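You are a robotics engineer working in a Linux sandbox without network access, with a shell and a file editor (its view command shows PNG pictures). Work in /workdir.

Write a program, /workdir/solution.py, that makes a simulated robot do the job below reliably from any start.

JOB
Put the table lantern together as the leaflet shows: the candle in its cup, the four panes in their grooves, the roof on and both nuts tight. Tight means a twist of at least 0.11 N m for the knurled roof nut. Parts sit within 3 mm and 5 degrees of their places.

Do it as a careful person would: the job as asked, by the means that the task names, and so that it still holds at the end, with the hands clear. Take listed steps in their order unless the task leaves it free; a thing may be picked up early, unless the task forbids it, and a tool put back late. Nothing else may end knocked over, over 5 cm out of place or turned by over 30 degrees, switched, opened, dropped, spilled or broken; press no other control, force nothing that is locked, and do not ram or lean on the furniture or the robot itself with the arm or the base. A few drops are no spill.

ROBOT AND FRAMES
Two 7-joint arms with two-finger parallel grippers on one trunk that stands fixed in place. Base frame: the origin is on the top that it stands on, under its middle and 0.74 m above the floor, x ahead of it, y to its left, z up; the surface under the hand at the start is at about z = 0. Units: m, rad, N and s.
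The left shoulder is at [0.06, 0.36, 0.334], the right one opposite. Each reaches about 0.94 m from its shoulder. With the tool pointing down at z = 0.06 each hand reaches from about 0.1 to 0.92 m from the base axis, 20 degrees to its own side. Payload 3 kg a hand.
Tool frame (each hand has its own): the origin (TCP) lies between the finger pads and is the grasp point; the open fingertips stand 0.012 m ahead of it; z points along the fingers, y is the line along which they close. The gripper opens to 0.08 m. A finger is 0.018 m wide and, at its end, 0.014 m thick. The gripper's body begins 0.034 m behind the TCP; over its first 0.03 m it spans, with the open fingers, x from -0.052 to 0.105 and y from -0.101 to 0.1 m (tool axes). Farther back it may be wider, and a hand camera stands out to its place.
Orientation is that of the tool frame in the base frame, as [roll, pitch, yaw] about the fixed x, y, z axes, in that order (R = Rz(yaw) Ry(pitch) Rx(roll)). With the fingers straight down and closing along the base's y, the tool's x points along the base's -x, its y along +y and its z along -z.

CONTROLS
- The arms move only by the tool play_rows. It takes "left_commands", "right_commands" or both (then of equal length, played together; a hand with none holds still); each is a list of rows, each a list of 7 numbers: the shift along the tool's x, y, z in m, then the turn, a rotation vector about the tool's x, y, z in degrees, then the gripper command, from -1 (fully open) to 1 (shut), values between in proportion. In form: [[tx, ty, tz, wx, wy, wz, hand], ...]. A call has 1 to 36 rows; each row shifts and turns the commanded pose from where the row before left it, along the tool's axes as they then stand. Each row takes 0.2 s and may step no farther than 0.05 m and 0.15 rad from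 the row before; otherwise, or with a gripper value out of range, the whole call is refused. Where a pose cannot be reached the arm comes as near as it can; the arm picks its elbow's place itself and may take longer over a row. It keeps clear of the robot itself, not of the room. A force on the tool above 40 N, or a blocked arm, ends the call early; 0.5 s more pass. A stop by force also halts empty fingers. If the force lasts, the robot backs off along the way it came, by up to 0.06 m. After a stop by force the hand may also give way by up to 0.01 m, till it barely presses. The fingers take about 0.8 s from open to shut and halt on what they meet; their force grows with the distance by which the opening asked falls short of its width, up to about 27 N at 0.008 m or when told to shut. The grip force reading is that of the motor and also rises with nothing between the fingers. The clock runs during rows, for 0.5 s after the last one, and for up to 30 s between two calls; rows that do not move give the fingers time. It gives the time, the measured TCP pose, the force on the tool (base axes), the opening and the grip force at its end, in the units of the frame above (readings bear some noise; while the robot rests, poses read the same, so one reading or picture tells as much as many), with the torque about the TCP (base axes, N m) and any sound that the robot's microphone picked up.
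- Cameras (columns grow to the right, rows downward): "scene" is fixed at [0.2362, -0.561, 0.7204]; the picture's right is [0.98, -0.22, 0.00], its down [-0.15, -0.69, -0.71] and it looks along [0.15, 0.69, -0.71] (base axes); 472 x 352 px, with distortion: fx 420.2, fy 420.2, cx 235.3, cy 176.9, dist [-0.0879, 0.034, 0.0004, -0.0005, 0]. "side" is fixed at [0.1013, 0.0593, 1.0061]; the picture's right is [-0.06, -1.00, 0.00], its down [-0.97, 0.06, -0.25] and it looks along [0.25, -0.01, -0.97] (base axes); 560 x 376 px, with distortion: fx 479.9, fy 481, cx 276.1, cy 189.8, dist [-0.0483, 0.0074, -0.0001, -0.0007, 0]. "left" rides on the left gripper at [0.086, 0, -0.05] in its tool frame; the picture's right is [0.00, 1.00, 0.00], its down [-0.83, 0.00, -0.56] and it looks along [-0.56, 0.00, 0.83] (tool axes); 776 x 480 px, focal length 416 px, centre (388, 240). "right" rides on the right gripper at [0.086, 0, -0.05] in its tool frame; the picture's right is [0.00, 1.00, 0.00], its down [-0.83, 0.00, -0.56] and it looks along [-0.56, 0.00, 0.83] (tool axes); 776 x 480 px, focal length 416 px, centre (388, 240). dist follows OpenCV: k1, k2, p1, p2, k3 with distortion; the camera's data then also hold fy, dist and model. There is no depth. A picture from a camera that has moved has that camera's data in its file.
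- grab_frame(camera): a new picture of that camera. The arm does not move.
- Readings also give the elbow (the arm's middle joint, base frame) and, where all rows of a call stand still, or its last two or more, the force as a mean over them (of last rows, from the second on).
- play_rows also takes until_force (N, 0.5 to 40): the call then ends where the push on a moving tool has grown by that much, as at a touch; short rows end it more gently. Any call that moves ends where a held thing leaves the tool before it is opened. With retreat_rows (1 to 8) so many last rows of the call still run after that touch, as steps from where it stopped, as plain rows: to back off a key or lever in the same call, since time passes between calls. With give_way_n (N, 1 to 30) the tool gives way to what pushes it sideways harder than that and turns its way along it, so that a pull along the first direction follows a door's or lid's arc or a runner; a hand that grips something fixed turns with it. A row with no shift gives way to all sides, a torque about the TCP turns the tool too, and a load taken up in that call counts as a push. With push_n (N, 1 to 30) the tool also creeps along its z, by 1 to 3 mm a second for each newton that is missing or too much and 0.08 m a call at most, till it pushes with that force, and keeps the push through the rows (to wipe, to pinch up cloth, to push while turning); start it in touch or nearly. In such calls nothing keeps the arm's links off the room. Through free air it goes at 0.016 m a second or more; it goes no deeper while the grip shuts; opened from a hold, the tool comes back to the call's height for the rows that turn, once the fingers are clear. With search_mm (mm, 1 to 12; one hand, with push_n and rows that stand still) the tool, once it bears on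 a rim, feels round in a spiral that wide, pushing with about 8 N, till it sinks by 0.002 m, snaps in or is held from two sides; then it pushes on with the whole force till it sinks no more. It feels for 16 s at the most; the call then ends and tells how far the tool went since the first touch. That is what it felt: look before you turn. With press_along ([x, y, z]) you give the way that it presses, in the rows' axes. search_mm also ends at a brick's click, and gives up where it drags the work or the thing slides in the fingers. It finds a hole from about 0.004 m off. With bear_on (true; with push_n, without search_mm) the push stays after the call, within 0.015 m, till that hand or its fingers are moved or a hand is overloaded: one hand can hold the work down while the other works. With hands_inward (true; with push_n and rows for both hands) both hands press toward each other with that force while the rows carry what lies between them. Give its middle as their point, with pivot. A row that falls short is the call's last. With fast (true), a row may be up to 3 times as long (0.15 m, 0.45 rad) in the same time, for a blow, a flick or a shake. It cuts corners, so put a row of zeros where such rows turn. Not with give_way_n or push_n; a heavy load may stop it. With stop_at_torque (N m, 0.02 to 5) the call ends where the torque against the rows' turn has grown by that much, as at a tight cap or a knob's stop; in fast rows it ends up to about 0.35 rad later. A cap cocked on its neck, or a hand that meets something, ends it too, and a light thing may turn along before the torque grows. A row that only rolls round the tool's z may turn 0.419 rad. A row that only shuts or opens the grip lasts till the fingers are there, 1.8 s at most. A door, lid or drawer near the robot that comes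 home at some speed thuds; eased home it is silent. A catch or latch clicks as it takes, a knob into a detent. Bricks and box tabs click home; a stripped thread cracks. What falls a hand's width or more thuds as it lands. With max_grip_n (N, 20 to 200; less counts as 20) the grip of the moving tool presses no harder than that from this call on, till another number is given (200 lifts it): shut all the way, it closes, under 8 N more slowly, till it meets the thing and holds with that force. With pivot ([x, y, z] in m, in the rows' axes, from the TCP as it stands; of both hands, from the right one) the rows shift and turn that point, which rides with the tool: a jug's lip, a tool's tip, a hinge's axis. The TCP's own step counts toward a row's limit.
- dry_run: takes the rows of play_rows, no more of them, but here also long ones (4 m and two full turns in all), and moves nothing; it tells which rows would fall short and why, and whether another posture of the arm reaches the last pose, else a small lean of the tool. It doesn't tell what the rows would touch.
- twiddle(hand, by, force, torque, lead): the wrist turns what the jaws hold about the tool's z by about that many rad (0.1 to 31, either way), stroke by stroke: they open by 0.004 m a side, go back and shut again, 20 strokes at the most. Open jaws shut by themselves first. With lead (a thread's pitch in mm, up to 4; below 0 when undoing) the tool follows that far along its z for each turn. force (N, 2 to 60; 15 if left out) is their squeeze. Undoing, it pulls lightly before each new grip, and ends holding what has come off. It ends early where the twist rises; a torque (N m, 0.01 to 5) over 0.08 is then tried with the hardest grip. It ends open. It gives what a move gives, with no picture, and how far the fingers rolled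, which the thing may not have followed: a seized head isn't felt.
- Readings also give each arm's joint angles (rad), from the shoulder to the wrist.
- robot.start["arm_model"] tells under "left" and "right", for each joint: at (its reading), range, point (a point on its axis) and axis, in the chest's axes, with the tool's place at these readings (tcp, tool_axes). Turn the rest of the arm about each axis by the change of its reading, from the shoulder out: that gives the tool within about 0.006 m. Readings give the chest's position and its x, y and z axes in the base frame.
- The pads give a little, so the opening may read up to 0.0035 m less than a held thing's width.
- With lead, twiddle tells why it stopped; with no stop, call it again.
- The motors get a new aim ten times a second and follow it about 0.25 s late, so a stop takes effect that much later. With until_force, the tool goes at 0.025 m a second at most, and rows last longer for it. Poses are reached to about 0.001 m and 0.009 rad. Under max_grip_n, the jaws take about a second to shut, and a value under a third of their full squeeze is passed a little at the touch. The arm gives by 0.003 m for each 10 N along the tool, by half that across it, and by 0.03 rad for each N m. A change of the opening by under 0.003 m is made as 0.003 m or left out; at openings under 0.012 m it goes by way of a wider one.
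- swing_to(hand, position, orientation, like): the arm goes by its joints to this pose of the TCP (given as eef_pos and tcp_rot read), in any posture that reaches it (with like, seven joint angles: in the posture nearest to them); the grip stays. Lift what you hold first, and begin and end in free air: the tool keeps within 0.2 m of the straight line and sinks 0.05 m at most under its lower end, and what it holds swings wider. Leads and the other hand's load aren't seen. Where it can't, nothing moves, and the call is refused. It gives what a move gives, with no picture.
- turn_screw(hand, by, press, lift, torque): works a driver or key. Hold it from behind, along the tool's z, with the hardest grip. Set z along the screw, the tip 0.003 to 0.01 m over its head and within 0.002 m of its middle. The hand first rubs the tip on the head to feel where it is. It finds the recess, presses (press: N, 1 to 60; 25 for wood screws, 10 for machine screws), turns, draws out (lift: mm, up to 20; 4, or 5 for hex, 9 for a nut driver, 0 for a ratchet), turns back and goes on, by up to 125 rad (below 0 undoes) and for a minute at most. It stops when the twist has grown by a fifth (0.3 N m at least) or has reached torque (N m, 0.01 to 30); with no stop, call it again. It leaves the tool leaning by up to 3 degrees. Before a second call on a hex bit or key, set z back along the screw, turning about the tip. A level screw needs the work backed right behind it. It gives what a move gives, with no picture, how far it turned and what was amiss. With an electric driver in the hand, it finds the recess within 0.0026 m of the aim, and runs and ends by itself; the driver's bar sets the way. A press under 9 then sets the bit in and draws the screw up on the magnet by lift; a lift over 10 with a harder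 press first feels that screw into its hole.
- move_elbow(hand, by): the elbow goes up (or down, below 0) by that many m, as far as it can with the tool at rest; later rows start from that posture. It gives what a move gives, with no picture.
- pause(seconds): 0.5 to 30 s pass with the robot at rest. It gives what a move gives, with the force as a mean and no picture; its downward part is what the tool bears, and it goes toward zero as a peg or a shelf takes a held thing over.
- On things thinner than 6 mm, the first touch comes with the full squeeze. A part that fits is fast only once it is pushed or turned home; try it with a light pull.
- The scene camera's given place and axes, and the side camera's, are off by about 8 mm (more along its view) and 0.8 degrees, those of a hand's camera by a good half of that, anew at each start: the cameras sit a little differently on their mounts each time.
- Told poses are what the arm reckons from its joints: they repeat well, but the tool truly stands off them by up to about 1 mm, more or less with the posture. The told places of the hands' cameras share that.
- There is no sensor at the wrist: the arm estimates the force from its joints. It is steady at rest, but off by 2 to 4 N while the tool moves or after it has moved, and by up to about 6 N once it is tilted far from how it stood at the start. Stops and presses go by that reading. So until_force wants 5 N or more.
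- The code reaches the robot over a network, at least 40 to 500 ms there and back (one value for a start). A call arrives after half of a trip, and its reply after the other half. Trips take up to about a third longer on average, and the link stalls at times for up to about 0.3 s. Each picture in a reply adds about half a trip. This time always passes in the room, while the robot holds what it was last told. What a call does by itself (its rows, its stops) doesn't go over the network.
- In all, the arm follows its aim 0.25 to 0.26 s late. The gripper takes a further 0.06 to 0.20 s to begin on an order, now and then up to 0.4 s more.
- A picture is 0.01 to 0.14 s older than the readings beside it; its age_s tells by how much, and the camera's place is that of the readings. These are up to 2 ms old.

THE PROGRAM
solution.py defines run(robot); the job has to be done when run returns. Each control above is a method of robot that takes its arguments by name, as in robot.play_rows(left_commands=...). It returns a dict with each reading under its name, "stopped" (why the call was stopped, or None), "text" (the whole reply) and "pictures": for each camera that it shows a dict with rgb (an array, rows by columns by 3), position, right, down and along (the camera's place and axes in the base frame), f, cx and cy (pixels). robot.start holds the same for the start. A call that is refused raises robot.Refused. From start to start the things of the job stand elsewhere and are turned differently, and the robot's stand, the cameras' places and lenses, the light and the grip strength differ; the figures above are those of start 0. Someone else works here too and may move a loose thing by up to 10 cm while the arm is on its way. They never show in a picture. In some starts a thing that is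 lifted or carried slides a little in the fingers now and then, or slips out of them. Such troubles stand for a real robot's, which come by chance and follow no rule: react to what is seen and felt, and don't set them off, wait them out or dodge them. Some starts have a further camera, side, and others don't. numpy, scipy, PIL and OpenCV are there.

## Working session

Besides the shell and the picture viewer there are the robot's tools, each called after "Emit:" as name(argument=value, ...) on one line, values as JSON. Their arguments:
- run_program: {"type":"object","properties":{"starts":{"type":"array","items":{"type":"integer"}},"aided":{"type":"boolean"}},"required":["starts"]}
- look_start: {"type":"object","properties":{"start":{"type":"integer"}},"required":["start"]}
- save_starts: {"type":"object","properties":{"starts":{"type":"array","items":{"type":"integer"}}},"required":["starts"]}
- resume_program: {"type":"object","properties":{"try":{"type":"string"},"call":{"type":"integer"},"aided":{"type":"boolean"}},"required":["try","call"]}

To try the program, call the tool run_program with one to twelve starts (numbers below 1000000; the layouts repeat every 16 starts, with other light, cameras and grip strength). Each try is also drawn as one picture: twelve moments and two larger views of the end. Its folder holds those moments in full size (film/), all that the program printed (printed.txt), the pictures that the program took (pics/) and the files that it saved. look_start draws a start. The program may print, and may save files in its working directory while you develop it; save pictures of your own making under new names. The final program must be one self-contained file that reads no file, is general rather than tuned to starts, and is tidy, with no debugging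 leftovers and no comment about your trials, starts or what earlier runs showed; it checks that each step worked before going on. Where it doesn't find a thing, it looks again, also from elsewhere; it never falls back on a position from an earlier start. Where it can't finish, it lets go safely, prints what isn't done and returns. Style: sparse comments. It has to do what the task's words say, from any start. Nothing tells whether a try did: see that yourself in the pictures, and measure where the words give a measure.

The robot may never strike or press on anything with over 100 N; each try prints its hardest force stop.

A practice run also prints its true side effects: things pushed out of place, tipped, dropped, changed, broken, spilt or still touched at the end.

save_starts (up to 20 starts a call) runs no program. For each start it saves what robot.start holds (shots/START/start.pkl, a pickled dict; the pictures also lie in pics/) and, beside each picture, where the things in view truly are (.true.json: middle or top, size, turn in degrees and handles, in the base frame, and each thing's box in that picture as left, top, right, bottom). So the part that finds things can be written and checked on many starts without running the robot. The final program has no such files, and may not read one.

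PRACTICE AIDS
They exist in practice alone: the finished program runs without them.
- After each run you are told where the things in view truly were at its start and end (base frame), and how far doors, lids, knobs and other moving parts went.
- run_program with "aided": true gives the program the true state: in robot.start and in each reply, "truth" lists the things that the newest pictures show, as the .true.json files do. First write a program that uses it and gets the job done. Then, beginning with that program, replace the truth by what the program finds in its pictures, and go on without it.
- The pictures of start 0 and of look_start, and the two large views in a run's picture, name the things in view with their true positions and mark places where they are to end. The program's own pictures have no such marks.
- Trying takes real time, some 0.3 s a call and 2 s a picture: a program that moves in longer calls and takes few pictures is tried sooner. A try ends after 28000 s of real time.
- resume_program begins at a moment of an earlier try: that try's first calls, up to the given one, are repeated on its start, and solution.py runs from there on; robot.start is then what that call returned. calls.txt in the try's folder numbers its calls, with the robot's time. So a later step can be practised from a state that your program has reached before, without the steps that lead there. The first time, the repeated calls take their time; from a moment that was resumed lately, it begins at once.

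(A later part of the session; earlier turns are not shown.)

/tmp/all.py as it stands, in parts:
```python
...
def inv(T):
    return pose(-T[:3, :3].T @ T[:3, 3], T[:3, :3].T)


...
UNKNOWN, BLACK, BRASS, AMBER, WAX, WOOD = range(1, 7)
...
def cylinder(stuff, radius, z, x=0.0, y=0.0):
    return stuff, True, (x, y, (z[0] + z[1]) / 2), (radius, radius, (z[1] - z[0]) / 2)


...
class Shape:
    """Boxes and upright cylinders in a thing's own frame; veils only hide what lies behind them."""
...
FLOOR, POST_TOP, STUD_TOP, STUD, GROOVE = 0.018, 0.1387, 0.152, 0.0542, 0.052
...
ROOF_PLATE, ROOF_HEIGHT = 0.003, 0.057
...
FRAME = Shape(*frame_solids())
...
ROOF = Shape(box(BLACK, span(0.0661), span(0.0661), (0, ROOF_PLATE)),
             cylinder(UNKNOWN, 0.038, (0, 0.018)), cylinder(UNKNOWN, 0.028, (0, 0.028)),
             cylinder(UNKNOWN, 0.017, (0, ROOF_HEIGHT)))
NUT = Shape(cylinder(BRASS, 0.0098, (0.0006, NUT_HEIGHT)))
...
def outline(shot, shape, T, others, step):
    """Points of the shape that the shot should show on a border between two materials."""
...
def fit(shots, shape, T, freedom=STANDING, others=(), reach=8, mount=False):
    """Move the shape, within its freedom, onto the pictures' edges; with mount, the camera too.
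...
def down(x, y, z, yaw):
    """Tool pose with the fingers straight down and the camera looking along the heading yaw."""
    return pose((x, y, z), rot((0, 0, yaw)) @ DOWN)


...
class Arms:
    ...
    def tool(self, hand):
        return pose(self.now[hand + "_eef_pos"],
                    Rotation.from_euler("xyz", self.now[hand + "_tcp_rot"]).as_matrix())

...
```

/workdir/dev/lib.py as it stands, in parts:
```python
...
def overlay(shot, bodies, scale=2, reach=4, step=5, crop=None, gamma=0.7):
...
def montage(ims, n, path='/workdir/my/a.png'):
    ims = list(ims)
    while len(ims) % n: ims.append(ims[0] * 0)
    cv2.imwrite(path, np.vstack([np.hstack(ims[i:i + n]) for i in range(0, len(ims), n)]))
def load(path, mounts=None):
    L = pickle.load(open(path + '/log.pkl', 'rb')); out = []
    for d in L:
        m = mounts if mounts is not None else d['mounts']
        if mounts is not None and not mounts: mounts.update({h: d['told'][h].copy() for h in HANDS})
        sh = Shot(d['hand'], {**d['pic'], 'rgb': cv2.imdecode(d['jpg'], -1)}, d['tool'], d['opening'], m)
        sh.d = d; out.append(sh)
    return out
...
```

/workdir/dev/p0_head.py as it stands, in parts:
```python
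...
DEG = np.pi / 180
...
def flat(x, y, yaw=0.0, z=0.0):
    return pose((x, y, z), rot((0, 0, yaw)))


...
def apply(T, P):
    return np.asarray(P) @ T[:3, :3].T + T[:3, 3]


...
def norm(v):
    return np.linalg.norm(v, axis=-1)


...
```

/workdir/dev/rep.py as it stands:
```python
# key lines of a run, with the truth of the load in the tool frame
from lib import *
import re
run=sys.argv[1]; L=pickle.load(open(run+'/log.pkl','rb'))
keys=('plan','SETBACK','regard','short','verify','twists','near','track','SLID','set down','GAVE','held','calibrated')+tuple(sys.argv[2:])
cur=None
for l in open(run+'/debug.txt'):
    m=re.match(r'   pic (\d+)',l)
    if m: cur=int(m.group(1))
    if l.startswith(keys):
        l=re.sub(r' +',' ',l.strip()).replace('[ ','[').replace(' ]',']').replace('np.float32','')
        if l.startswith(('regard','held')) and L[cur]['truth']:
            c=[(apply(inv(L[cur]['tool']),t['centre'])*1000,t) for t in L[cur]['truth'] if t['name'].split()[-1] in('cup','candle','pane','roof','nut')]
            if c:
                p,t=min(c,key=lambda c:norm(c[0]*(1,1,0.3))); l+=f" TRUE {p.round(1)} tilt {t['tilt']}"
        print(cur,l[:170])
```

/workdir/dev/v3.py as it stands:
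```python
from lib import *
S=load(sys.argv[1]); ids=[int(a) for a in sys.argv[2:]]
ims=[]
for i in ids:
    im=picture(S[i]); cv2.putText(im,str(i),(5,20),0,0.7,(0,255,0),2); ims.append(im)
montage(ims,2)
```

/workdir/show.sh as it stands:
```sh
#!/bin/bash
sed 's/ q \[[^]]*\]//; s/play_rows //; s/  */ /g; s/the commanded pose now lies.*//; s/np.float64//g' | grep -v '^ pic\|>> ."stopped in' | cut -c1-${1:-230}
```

```bash
cd /workdir; python3 dev/rep.py runs/024_start5
```

```text
5 calibrated left [330.56 54.69 -0.] 89.5352357968135 0.9159768211920529 [92.44 1.74 -55.16] [(0.98), (0.08)]
11 calibrated right [330.9 55.36 -0.] 89.63515689184406 0.9030328919265271 [87.99 4.17 -57.28] [(1.0), (0.06)]
11 plan cup 1.39 right [136.92 73.99 24.] [0. 0. -120.]
12 track cup [138.04 73.32 0.] 0.0 moved [1.13 -0.67 -0.] 0.84
13 near cup [-0.25 -0.2 -0.] 0.99
14 held [-0.41 0. 23.7] TRUE [-0.2  0.4 10.7] tilt 0
15 track frame [331.23 55.56 -0.] 89.69 moved [0.33 0.2 -0.] 1.0
15 regard cup [-0.19 0.07 0.17] [0.31 0.96 0.] 0.93 TRUE [ 0.3  0.4 10.7] tilt 12
16 near frame [-0.49 0.08 -0.] 0.58
16 regard cup [-0.14 0.02 0.19] [0.11 1.24 0.] 0.81 TRUE [ 0.3  0.7 10.8] tilt 0
16 short by [0.38 0.42 -0.1]
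17 verify cup [0.3 -0.52 0.] 0.69 45
17 plan candle 0.35 right [495.03 36.18 60.] [-0. -0. 150.]
18 track candle [495.98 37.02 0.] 0.0 moved [0.95 0.84 -0.] 0.71
19 near candle [0.14 -0.4 -0.] 0.52
20 held [-0.18 0. 60.2] TRUE [-1.5  0.1 21.4] tilt 0
21 track frame [331.11 55.42 -0.] 89.63 moved [0.37 -0.22 -0.] 0.99
21 regard candle [0.51 0.19 0.57] [0.09 0.06 -0.] 0.93 TRUE [-0.8 -0.6 21.4] tilt 12
22 near frame [-0.32 0.08 -0.] 0.73
22 regard candle [0.31 0.22 0.81] [0.1 0.27 0.] 0.91 TRUE [-0.4 -0.2 21.6] tilt 0
22 short by [0.89 -0.3 -0.59]
23 verify candle [0.35 -0.39 -0.] 1.0 30
23 plan pane 1.39 left [225.32 -161.49 112.] [-0. -0. -100.88]
24 track rack [204.74 -158.34 0.] 79.0 moved [-0.94 -0.62 0.] 1.0
25 near rack [0.44 0.35 0.] 0.78
26 held [-0.38 -0. 107.1] TRUE [ 1.1  0.5 47.1] tilt 0
27 track frame [330.58 54.83 -0.01] 89.54 moved [-0.21 -0.67 -0.] 1.0
27 regard pane [-0.68 0. -0.53] [0. 0.35 -0.] 1 TRUE [ 0.6  0.3 47.9] tilt 12
28 near frame [-0.03 -0.06 -0.] 0.99
28 regard pane [-0.02 0. 0.08] [-0. 0.01 0.] 1 TRUE [ 0.6  0.2 47.7] tilt 0
28 short by [1.11 -0.65 -0.35]
29 verify pane [0.68 -0.35 0.] 0.93 59
29 plan pane 0.59 left [185.11 -154.52 112.] [-0. -0. -101.]
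30 track rack [205.1 -158.22 0.] 79.41 moved [0.36 0.12 0.] 1.0
31 near rack [0.07 0.19 0.] 0.63
32 held [-0.08 -0. 106.6] TRUE [ 1.   0.3 46.6] tilt 0
33 track frame [330.44 54.54 -0.01] 89.56 moved [-0.11 -0.23 -0.] 1.0
33 regard pane [-0.54 0. -0.28] [0. 0.28 -0.] 1 TRUE [ 1.   0.3 47. ] tilt 12
34 near frame [-0.14 0.09 -0.] 0.98
34 regard pane [-0.02 -0. 0.08] [-0. 0.01 0.] 1 TRUE [ 0.5  0.2 46.7] tilt 0
34 short by [0.34 -0.95 -0.29]
35 verify pane [0.43 0.64 0.] 1.0 59
35 plan pane 0.82 left [264.08 -169.25 112.] [-0. 0. -100.59]
36 track rack [205.22 -158.28 0.] 79.15 moved [0.12 -0.07 0.] 1.0
37 near rack [-0.02 0.51 0.] 0.78
38 held [0.32 -0. 107.7] TRUE [ 1.1 -0.  47.7] tilt 0
39 track frame [330.41 54.41 -0.01] 89.65 moved [0.11 -0.23 -0.] 0.96
39 regard pane [-0.36 -0. -0.18] [0. 0.19 -0.] 1 TRUE [ 0.8  0.3 48.9] tilt 12
40 near frame [0.37 0.2 0.] 0.8
40 regard pane [0.13 0. 0.26] [-0. -0.06 0.] 1 TRUE [ 0.6  0.  48.8] tilt 0
40 short by [-0.46 -0.79 0.28]
41 verify pane [0.76 -0.85 0.] 1.0 57
41 plan pane 0.85 left [146.29 -146.99 112.] [-0. 0. -100.85]
42 track rack [204.46 -158.46 0.] 79.21 moved [-0.76 -0.18 0.] 1.0
43 near rack [0.44 0.28 0.] 0.71
44 held [-0.49 -0. 107.2] TRUE [ 0.1  0.4 47.3] tilt 0
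45 track frame [330.96 54.55 -0.01] 89.49 moved [0.19 -0.06 -0.] 0.95
45 regard pane [-0.68 0. -0.54] [0. 0.35 -0.] 1 TRUE [ 0.2  0.9 48.2] tilt 12
46 near frame [-0.41 0.32 -0.] 0.86
46 regard pane [0.18 -0. 0.09] [-0. -0.1 0.] 1 TRUE [ 0.6  0.1 47.3] tilt 1
46 short by [0.69 -0.63 -0.24]
47 verify pane [0.71 -0.55 0.] 0.97 57
47 plan roof 0.02 left [465.02 202.54 47.] [-0. 0. -132.66]
48 track roof [464.03 202.32 0.] 2.26 moved [-0.99 -0.22 0.] 1.0
49 near roof [0.38 0.18 0.] 0.98
50 held [0.15 0. 46.4] TRUE [ 0.2 -0.5 17.7] tilt 0
51 track frame [330.1 54.46 -0.01] 89.49 moved [-0.45 -0.4 -0.] 0.91
51 regard roof [0.01 -0.21 0.58] [0.04 -0.08 -0.09] 0.99 TRUE [ 0.4  0.4 17.5] tilt 12
52 near frame [0. 0. 0.] 0.0
52 regard roof [-0.03 -0.21 0.21] [0.13 0.2 -0.08] 0.97 TRUE [ 0.2  0.4 17.9] tilt 0
52 short by [-0.46 -0.6 -0.19]
53 verify roof [-0.49 0.32 -0.] 1.0 240
53 plan nut 2.22 right [154.2 132.9 15.5] [0. 0. 15.]
54 track nut [154.87 133.26 0.] -0.0 moved [0.67 0.36 -0.] 1.0
55 near nut [-0.55 -0.29 -0.] 1.0
56 held [0.22 0. 15.3] TRUE [0.2 0.1 8.1] tilt 0
57 track frame [330.77 56. -0.01] 89.71 moved [0.67 1.54 0.] 0.97
57 regard nut [1.46 -0.23 -0.36] [-0.52 -0.63 0.] 0.69 TRUE [0.1 0.5 8.3] tilt 12
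57 SLID
58 near frame [-0.4 0.28 0.] 0.83
58 regard nut [0.46 -0.05 -0.26] [-1.13 -0.64 -0.01] 0.69 TRUE [0.2 0.6 8.5] tilt 1
58 short by [0.03 0.17 -0.26]
59 verify nut [-0.8 0.02 -0.] 0.89 36
60 track frame [330.68 56.71 -0.01] 90.39 moved [0.3 0.43 0.] 0.89
61 twists [0.12 0. 0.18 0.27]
62 plan nut 1.45 right [248.12 321.35 15.5] [0. -0. 165.]
63 track nut [247.19 321.19 -0.] 0.0 moved [-0.93 -0.17 0.] 0.89
64 near nut [0. 0. 0.] 0.0
64 SETBACK the nut isn't under the hand
65 plan nut 1.45 right [247.19 321.19 15.5] [0. -0. 150.]
66 track nut [247.19 321.19 -0.] 0.0 moved [0. 0. 0.] 0.0
66 track nut [215.76 257.16 -0.] 0.0 moved [-31.43 -64.02 0.] 0.9
66 SETBACK the nut has been moved
67 plan nut 1.9 right [215.76 257.16 15.5] [0. 0. 105.]
68 track nut [216.15 258.1 -0.] 0.0 moved [0.38 0.93 -0.] 1.0
69 near nut [-0.01 -1.1 -0.] 0.92
70 held [-0.13 0. 15.1] TRUE [0.5 0.8 8.4] tilt 0
71 track frame [332.3 55.62 -0.01] 90.18 moved [1.62 -1.09 0.] 0.9
71 regard nut [1.49 0.15 -0.44] [-0.38 -0.1 -0.] 0.5 TRUE [-0.   0.1  8.2] tilt 12
71 SLID
72 near frame [0.55 -0.77 -0.] 0.85
72 regard nut [0.39 -0.06 -0.41] [0.59 -0.52 -0.] 0.59 TRUE [ 0.6 -0.6  8.4] tilt 1
72 short by [0.51 0.17 -0.23]
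73 verify nut [-1.28 0.39 -0.] 0.89 36
74 track frame [332.77 53.29 -0.01] 89.57 moved [-0.07 -1.55 0.] 0.73
75 SETBACK the left arm stopped: stopped in row 3 (left hand): the held thing left the tool; the commanded pose is now the measured one
77 track frame [326.43 59.15 -0.01] 87.25 moved [-6.34 5.86 -0.] 0.28
77 track frame [323.73 63.22 0.] 82.05 moved [-9.04 9.93 0.01] 0.85
77 SETBACK the frame has been moved
79 track frame [323.6 62.71 0.] 82.22 moved [-0.13 -0.51 0.] 0.92
80 SETBACK the left arm stopped: stopped in row 6 (left hand): the held thing left the tool; the commanded pose is now the measured one
82 track frame [318.11 68.73 0.] 79.29 moved [-5.5 6.02 0.] 0.27
82 track frame [316.49 73.77 -0.] 73.91 moved [-7.11 11.07 -0.] 0.66
82 SETBACK the frame has been moved
84 track frame [315.69 72.44 0.] 73.79 moved [-0.8 -1.33 0.] 0.78
85 SETBACK the left arm stopped: stopped in row 6 (left hand): the held thing left the tool; the commanded pose is now the measured one
87 track frame [310.67 79.27 0.] 70.31 moved [-5.02 6.83 0.] 0.32
87 track frame [309.94 84.1 -0.] 65.78 moved [-5.75 11.66 -0.] 0.84
87 SETBACK the frame has been moved
88 GAVE UP the frame has been moved
```

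```bash
cd /workdir && awk '/pic 60 /,/pic 62 /' runs/024_start5/debug.txt | ./show.sh 150 | tail -42; echo; awk '/pic 74 /,/pic 77 /' runs/024_start5/debug.txt | ./show.sh 150 | tail -26
```

```text
 [323 526.9] right p [385.3 1.4 158.3] r [ -0.18 -0.32 -179.48] F [ 1. -5.9 0.4] M [0.12, 0.25, -0.09] open 0.0192 19.5 
 [324 528.7] right p [385.3 1.5 158. ] r [ 0.07 0.07 90.39] F [ 0.6 -4. 1.3] M [0.0, 0.13, 0.07] open 0.0192 19.4 
 [325 529.9] right p [385.2 2.4 157.8] r [ 0.07 0.07 90.39] F [-0.5 -2.3 0.5] M [0.15, 0.05, 0.03] open 0.0281 0.1 
 [326 531.3] right p [385.2 2.7 157.9] r [ 0.18 -0.32 -179.31] F [ 1.6 -1.4 -0.9] M [0.15, 0.27, -0.08] open 0.0281 0.1 
 [327 532.7] right p [385.5 1.3 157.9] r [ 0.18 -0.5 -179.6 ] F [ 0.6 -5.9 0.4] M [0.19, 0.23, 0.0] open 0.0185 19.6 
 [328 534.6] right p [385.4 1.2 157.6] r [-0.02 0.16 90.5 ] F [ 2.1 -7.1 -0.3] M [0.15, 0.27, 0.01] open 0.0185 20.1 
 [329 536.3] right p [385.4 1.2 157.6] r [ 0.07 0.25 90.5 ] F [ 1.7 -1.4 -0.4] M [0.13, 0.32, -0.01] open 0.0285 0.1 
 [330 537.7] right p [385.2 2.8 158.1] r [ -0. 0.14 -179.31] F [-0.1 -1.4 -0.3] M [0.08, 0.08, -0.18] open 0.0285 0.1 
 [331 539.1] right p [385.6 1.4 158.2] r [ -0. 0.04 -179.6 ] F [ 0.8 -5.7 0.2] M [0.07, 0.39, -0.22] open 0.0192 19.5 
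 [332 541.0] right p [385.5 1.3 157.9] r [-0.16 0.11 90.39] F [-0.4 -7. 1.3] M [-0.05, 0.05, -0.02] open 0.0192 19.9 
 [333 542.7] right p [385.5 1.3 157.9] r [-0.07 0.11 90.62] F [ 0.1 -0.8 -0.4] M [-0.07, 0.12, 0.01] open 0.0281 0.2 
 [334 544.1] right p [385.5 3. 158.3] r [ -0.36 -0.14 -179.31] F [ 0.8 -1.7 0.2] M [0.06, 0.19, -0.16] open 0.0281 0.0 
 [335 545.5] right p [385.5 1.3 158. ] r [ -0.45 -0.5 -179.71] F [ 0.1 -4.7 1. ] M [-0.1, 0.26, 0.04] open 0.0185 20.1 
 [336 547.4] right p [385.5 1.3 157.8] r [ 0.25 0.07 90.5 ] F [ 1.5 -4.6 0.6] M [0.02, 0.32, -0.09] open 0.0185 20.4 
 [337 548.6] right p [385.4 2.4 158.9] r [ 0.25 0.07 90.5 ] F [ 0.6 -1.5 0.3] M [0.04, 0.29, -0.04] open 0.0285 0.0 
 [338 550.0] right p [385.3 2.6 158.8] r [ 0. -0.32 -179.43] F [-0.4 -1.8 -0.2] M [0.11, 0.08, -0.04] open 0.0285 0.1 
 [339 551.3] right p [385.2 1.2 158.5] r [ 0. -0.5 -179.6] F [-0.5 -5.7 -0.3] M [0.13, 0.09, -0.07] open 0.0192 19.8 
 [340 553.1] right p [385.5 2.9 157.9] r [-0.07 -0.07 90.5 ] F [ 0.1 -0.8 0.5] M [0.17, 0.11, -0.01] open 0.0192 19.9 
 [341 554.3] right p [385.5 2.9 157.8] r [-0.07 -0.07 90.5 ] F [-0.5 -2. 0.4] M [0.16, 0.02, -0.05] open 0.0281 0.1 
 [342 555.8] right p [385.5 3.2 157.9] r [ 0.18 0.14 -179.31] F [ 0.4 -0.6 0. ] M [-0.1, 0.18, 0.01] open 0.0281 0.1 
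 [343 557.0] right p [385.7 1.4 157.6] r [ 0. -0.14 -179.37] F [-0.2 -7.8 2.1] M [-0.11, 0.19, -0.02] open 0.0189 20.0 
 [344 558.9] right p [385.6 2.7 157.9] r [ 0.02 0.02 90.22] F [ 1.4 0.2 -0.4] M [0.06, 0.13, -0.11] open 0.0192 19.5 
 [345 560.1] right p [385.6 2.7 157.8] r [ 0.02 0.02 90.22] F [-0.1 -0.9 -0.4] M [0.11, 0.12, -0.09] open 0.0281 0.0 
 [346 561.1] right p [385.6 2.8 157.8] r [ 0.02 0.04 135.48] F [ 0. -1.3 0.2] M [0.04, 0.1, -0.02] open 0.0281 0.0 
 [347 562.3] right p [385. 2.2 157.7] r [ 0.04 0.11 135.31] F [-2.6 -3.8 2.2] M [-0.01, 0.15, -0.01] open 0.0192 20.4 
 [348 563.5] right p [385. 2.4 157.7] r [ 0.15 0.29 126.49] F [-2. -3.3 -0.4] M [0.19, 0.05, -0.06] open 0.0192 19.9 
 [349 564.8] right p [385.3 2.8 158.3] r [ -0.08 0.16 126.43] F [ 1.4 -2.8 1.1] M [0.09, 0.24, -0.18] open 0.0281 0.1 
 [350 566.0] right p [384.8 2.4 158.1] r [ -0.08 0.16 126.43] F [-1.1 -4.3 0.2] M [0.05, 0.2, -0.26] open 0.0192 19.8 
 [351 567.2] right p [385.1 2.5 158.1] r [ 0.07 0.25 117.2 ] F [-1.8 -2.6 1.7] M [0.08, 0.28, -0.02] open 0.0189 20.1 
 [352 568.5] right p [385.3 2.6 158.2] r [ -0.05 0.32 117.2 ] F [ 0.8 -1.2 0.6] M [0.11, 0.21, -0.02] open 0.0289 0.0 
 [353 569.7] right p [385.1 2.5 158.1] r [ -0.05 0.32 117.09] F [-0.7 -2. 0.1] M [0.1, 0.17, -0.12] open 0.0189 20.2 
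 [354 570.9] right p [385.1 2.8 158.1] r [ -0.09 0.11 108.72] F [ 0.5 -1.5 1.1] M [0.03, 0.18, 0.19] open 0.0189 19.9 
 [355 572.1] right p [385.1 2.8 158.1] r [ -0.09 0.1 108.21] F [-0.1 -1.9 0.5] M [0.09, 0.08, 0.01] open 0.0278 0.1 
 [356 573.3] right p [385.1 2.8 158. ] r [ -0.09 0.1 108.21] F [ 0. -1.9 0.5] M [0.12, 0.03, 0.01] open 0.0189 20.6 
 [357 574.5] right p [385.3 3. 158. ] r [-0.12 0.05 99.67] F [2.2 0. 0.4] M [0.07, 0.2, 0.22] open 0.0192 20.8 
 [358 575.8] right p [385.3 3. 158. ] r [-0.07 0.11 99.21] F [ 1. -0.7 1.2] M [0.09, 0.07, -0.05] open 0.0281 0.0 
twists [0.12 0. 0.18 0.27]
 [359 577.2] right p [385.4 3.2 158.1] r [ 0.36 0.06 -179.31] F [-0.2 -1.6 0.7] M [0.06, 0.09, -0.09] open 0.0281 0.0 
 [360 578.6] right p [385.4 1.5 157.9] r [ 0.36 -0.14 -179.37] F [ 0.1 -6. 1.4] M [-0.1, 0.11, 0.01] open 0.0189 19.8 
 [361 580.5] right p [385.8 3.5 158. ] r [ 0.2 -0.16 90.39] F [ 1.4 -0.5 0.3] M [-0.03, 0.07, 0.0] open 0.0192 20.3 
 [362 581.7] right p [385.7 3.5 157.9] r [ 0.2 -0.16 90.39] F [ 0.1 -1.2 0.2] M [0.01, 0.06, 0.06] open 0.0281 0.1 
 [363 582.7] right p [385.7 2.4 157.9] r [ 0.19 -0.11 135.6 ] F [ 0.4 -0.6 -0.5] M [0.01, 0.16, -0.08] open 0.0281 0.0 

 [508 807.8] left p [276.9 107.4 157.8] r [ 0.11 0.16 -90.9 ] F [-0.8 -1.4 -0.1] M [0.11, -0.09, -0.03] open 0.0281 0.0 
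 [509 809.3] left p [279.2 107.6 158.4] r [ 0.09 -0.11 -0.02] F [-0.6 0. -0.2] M [-0.05, -0.08, 0.1] open 0.0281 0.0 
 [510 810.5] left p [278.5 110.1 157.7] r [ 0.26 0.11 -0.09] F [-3.2 8.2 0.5] M [0.01, -0.29, 0.1] open 0.0189 19.8 
 [511 812.3] left p [276.8 107.2 158. ] r [ 0.06 0.39 -90.33] F [-9.6 -1.8 0.5] M [0.11, -0.2, 0.09] open 0.0192 19.8 
 [512 813.9] left p [276.8 107.2 158. ] r [ 0.06 0.39 -90.33] F [-1. -0.1 -0.4] M [0.08, -0.29, -0.05] open 0.0281 0.0 
 [513 815.4] left p [279.5 108.1 158.4] r [-0.09 -0.23 0.09] F [-0.8 0.4 0.2] M [0.12, -0.28, -0.01] open 0.0285 0.6 
 [514 816.6] left p [278.2 110.6 157.4] r [ 0.21 -0. -0.55] F [-3.4 10.2 2.1] M [0.03, -0.24, -0.09] open 0.0189 19.3 
 [515 818.4] left p [277. 107.4 158.4] r [ 0.06 0.39 -90.39] F [-9.6 -3.4 0.7] M [0.1, 0.08, 0.14] open 0.0189 20.0 
 [516 820.0] left p [277. 107.4 158.3] r [ 0.06 0.39 -90.39] F [-0.6 0.1 0.2] M [0.07, -0.02, -0.05] open 0.0278 0.2 
 [517 821.1] left p [279.1 108.2 158.9] r [ -0.19 -0.05 -45.13] F [-1.2 0.4 -0.2] M [-0.11, -0.28, -0.12] open 0.0278 0.0 
 [518 822.3] left p [279.5 109.2 158.9] r [ -0.11 -0.02 -45.18] F [1.1 3.9 0.2] M [0.03, -0.35, 0.0] open 0.0185 20.0 
 [519 823.5] left p [279.4 107.6 158.8] r [ 0.03 -0.02 -54.12] F [-1.8 -2.1 -0.5] M [-0.07, -0.26, 0.19] open 0.0192 20.5 
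 [520 824.7] left p [279.3 107.7 158.7] r [ -0.02 0.01 -54.52] F [-1.4 0.1 -0.3] M [-0.1, -0.26, 0.03] open 0.0281 0.0 
 [521 826.1] left p [279.3 107.6 158.7] r [ -0.03 0.02 -54.41] F [-1.8 -0.4 -0.3] M [-0.05, -0.37, 0.1] open 0.0192 19.8 
 [522 827.4] left p [278.9 106. 158.9] r [ -0.25 -0.34 -63.57] F [-2.7 -9.2 0.3] M [0.09, -0.04, 0.06] open 0.0185 20.2 
 [523 829.0] left p [278.9 105.7 158.9] r [ -0.25 -0.34 -63.57] F [-0.2 -1. 0.3] M [0.15, 0.0, -0.06] open 0.0285 0.1 
 [524 830.4] left p [279. 105.6 158.9] r [ -0.32 -0.44 -63.52] F [ 0.2 -1.3 0.4] M [0.13, -0.01, -0.05] open 0.0185 20.0 
 [525 831.7] left p [278.5 106.2 159. ] r [ -0.25 0.03 -72.28] F [-5.1 -7.9 0.8] M [-0.01, -0.13, 0.1] open 0.0178 19.6 
 [526 833.4] left p [278.5 106.2 159. ] r [ -0.18 0.13 -72.17] F [-0.8 -0.4 0.4] M [0.05, -0.2, -0.05] open 0.0278 0.0 
 [527 834.6] left p [278.5 106.2 159. ] r [ -0.18 0.13 -72. ] F [-0.3 -0.8 0.3] M [0.05, -0.17, 0.03] open 0.0178 20.3 
 [528 836.3] left p [279.1 106.2 159.1] r [ 0.05 0.21 -81.51] F [-0.8 -1.1 0.9] M [-0.12, -0.29, -0.05] open 0.0 15.5 stopped in row 3 (left hand): th
 >> ['stopped in row 3 (left hand): the held thing left the tool; the commanded pose is now the measured one']
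SETBACK the left arm stopped: stopped in row 3 (left hand): the held thing left the tool; the commanded pose is now the measured one
 [530 837.9] left p [279.1 106.2 159. ] r [ 0.05 0.21 -81.51] F [-0.8 0. 1. ] M [-0.13, -0.27, -0.05] open 0.0141 0.0 
 [531 840.4] left p [279.6 107.1 320.2] r [ 0.09 0.17 -81.51] F [-0.9 -1.1 0.6] M [0.06, -0.15, -0.06] open 0.0141 0.0 
 [532 842.3] swing_to left p [279.1 108.2 320.6] r [ 4.81 11.25 -45.25] F [ 0.1 -0.3 1.6] M [-0.17, -0.23, -0.08] open 0.0141 0.1 
```

```bash
cd /workdir && python3 dev/v3.py runs/024_start5 57 58 61 62 75 76
```

```text
(no output)
```

View /workdir/my/a.png

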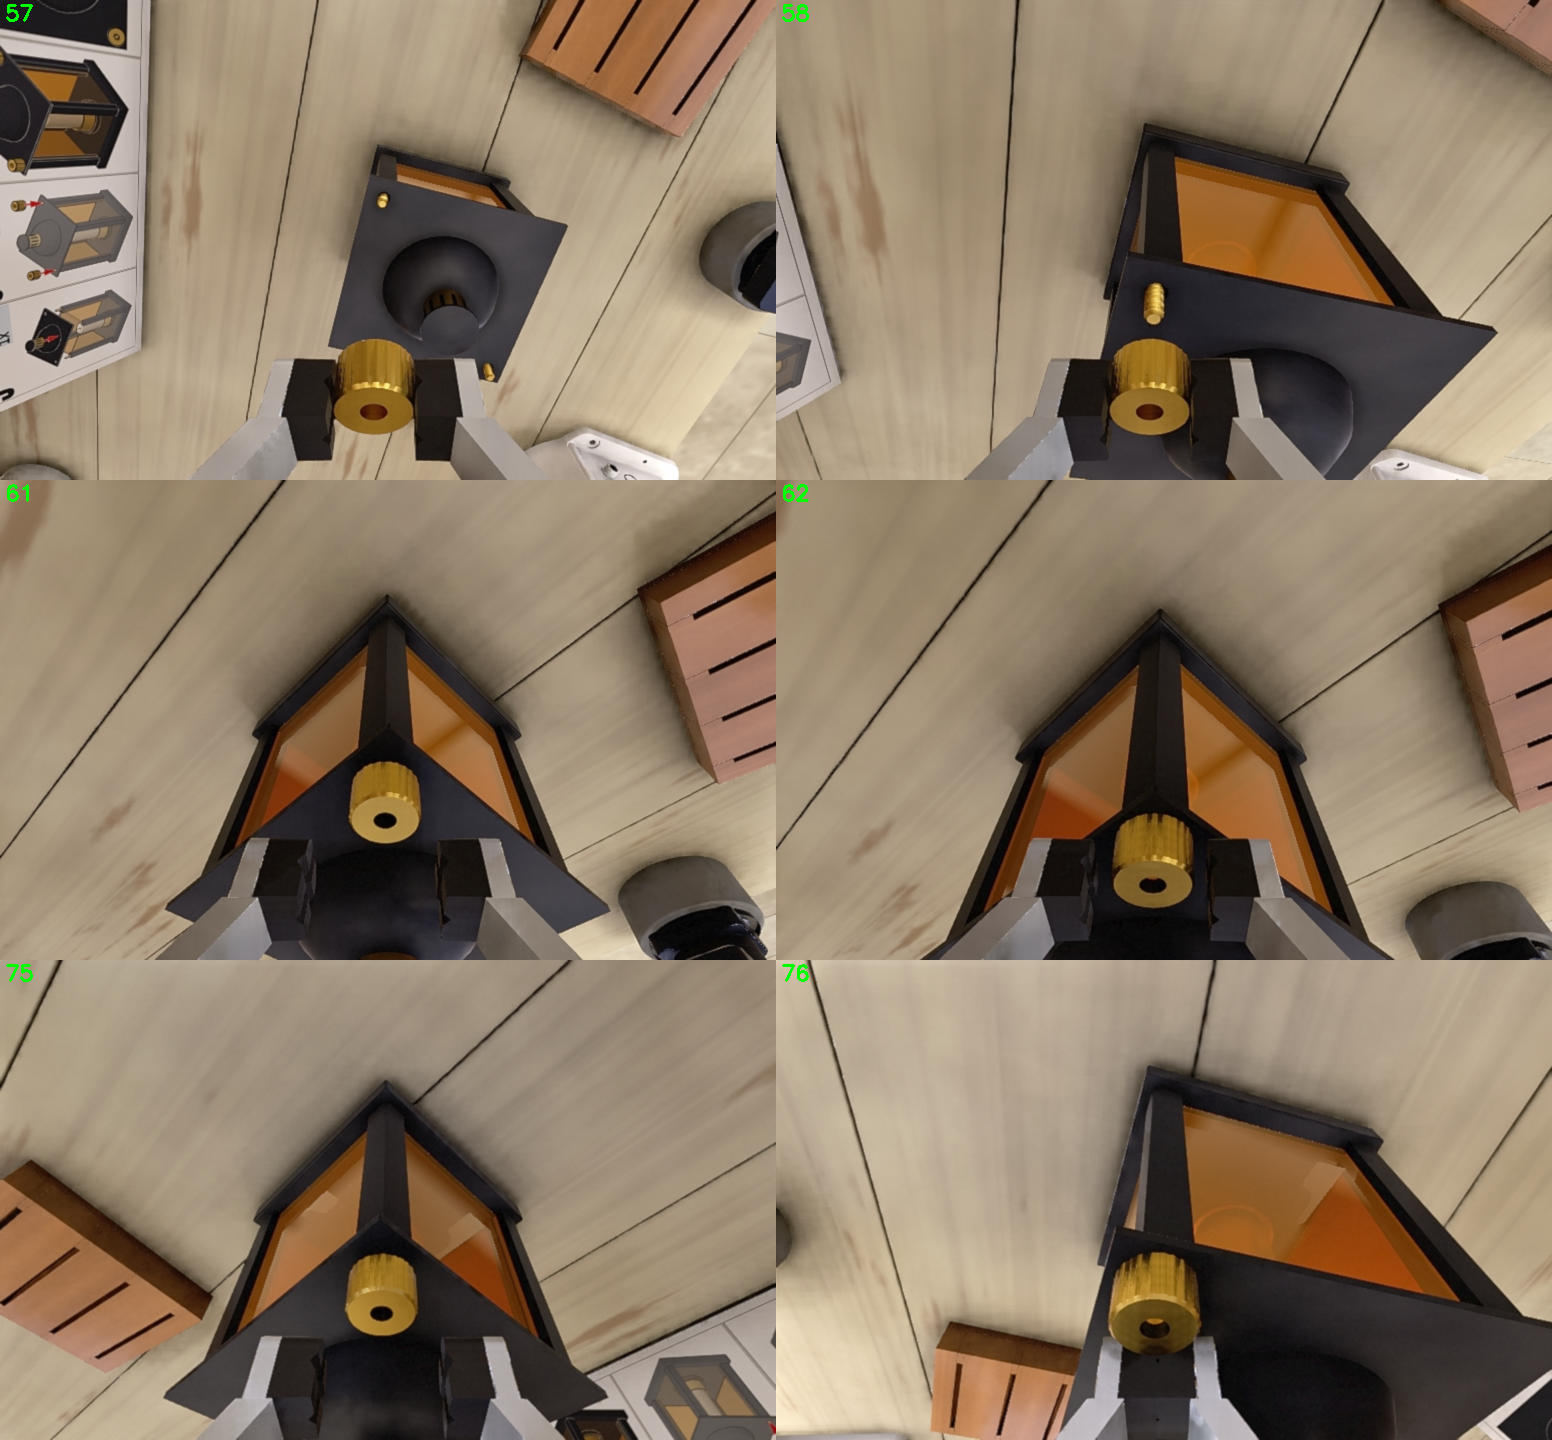

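```bash
cd /workdir && stat -c '%y %n' runs/023_start*/debug.txt runs/023_start*/pics/000_left.png runs/024_start5/debug.txt; cat > dev/v7.py <<'E'
from lib import *
S=load('/workdir/runs/024_start5'); ims=[]
for i in (56,57,58,70,71,72):
    s=S[i]; T=s.tool@inv(down(0,0,0.0153,0))
    ims.append(overlay(s,[(NUT,T)],scale=3,reach=5,step=3,crop=(420,420)))
for i in (61,62,75):
    s=S[i]; t=min([t for t in s.d['truth'] if 'nut' in t['name']],key=lambda t:norm(t['centre']-s.tool[:3,3]))
    T=flat(*t['centre'][:2],0,t['centre'][2]-0.007); T2,sh=fit([s],NUT,T,(0.003,0.003,0.003,1e-5,1e-5,1e-5))
    print(i,t['centre'],T2[:3,3]*1000,sh,s.tool[:3,3]*1000)
    ims.append(overlay(s,[(NUT,T2)],scale=3,reach=5,step=3,crop=(420,420)))
montage(ims,3)
E
python3 dev/v7.py
```

```text
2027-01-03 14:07:09.720569840 +0000 runs/023_start0/debug.txt
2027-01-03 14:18:50.753325665 +0000 runs/023_start14/debug.txt
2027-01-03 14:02:29.713924262 +0000 runs/023_start5/debug.txt
1970-01-01 00:00:00.000000000 +0000 runs/023_start0/pics/000_left.png
1970-01-01 00:00:00.000000000 +0000 runs/023_start14/pics/000_left.png
1970-01-01 00:00:00.000000000 +0000 runs/023_start5/pics/000_left.png
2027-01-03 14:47:55.134301890 +0000 runs/024_start5/debug.txt
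61 [0.384, 0.001, 0.154] [383.7    1.59 146.75] 1.0 [385.7    3.07 183.95]
62 [0.385, 0.001, 0.148] [384.81   2.35 140.54] 0.7849462365591398 [386.01   2.05 157.91]
75 [0.277, 0.109, 0.154] [277.7  108.42 146.98] 0.9146341463414634 [278.74 108.02 183.8 ]
```

View /workdir/my/a.png

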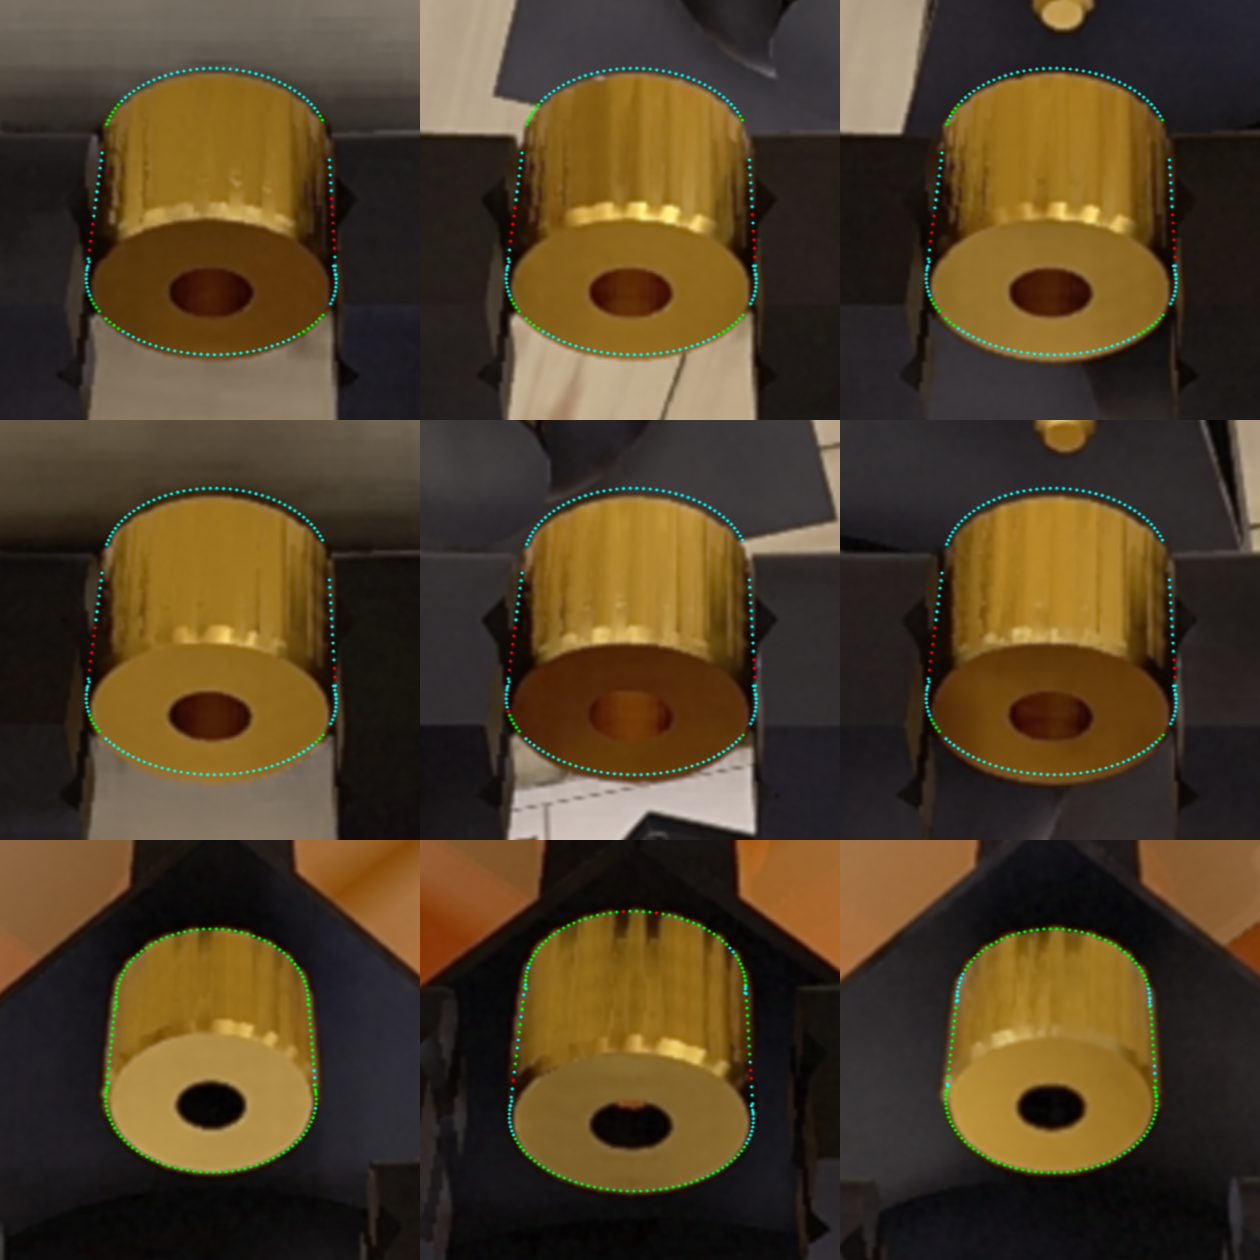

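```bash
cd /workdir && cat > dev/v7.py <<'E'
from lib import *
S=load('/workdir/runs/024_start5'); ims=[]
STUDS=Shape(cylinder(BRASS, 0.00295, (POST_TOP+ROOF_PLATE, STUD_TOP - 0.0008)))
for i,F,k in ((58,flat(.33055,.05486,89.5*DEG),-1),(72,flat(.3320,.0555,89.8*DEG),1)):
    s=S[i]; T=F@flat(k*STUD,k*STUD); oth=[(NUT,s.tool@inv(down(0,0,0.0153,0))),(ROOF,F@flat(0,0,0,POST_TOP))]
    T2,sh=fit([s],STUDS,T,(0.003,0.003,1e-5,1e-5,1e-5,1e-5),oth)
    print(i,T[:3,3]*1000,T2[:3,3]*1000,sh,len(outline(s,STUDS,T2,oth,5)['uv']))
    ims.append(overlay(s,[(STUDS,T2)],scale=6,reach=5,step=3,crop=(480,480)))
    F2,sh=fit([s],FRAME,F,(0.002,0.002,1e-5,1e-5,1e-5,0.01),oth); print(F2[:3,3]*1000,apply(F2,(k*STUD,k*STUD,0))*1000,sh)
    ims.append(overlay(s,[(FRAME,F2)]+oth,scale=1,reach=5,step=3)[:,148:628])
    s=S[i-1]; ims.append(cv2.getRectSubPix(overlay(s,[(FRAME,F2),oth[1]],scale=1.6,reach=5,step=3),(480,480),(700,400)))
montage(ims,3)
E
python3 dev/v7.py
```

```text
58 [384.27   0.19   0.  ] [384.61   0.88  -0.  ] 0.875 32
[330.05  56.06   0.  ] [384.38   1.99   0.  ] 0.6585365853658537
72 [277.99 109.89   0.  ] [277.48 109.48   0.  ] 0.8125 32
[332.65  54.51  -0.  ] [278.8  109.07  -0.  ] 0.7108433734939759
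```

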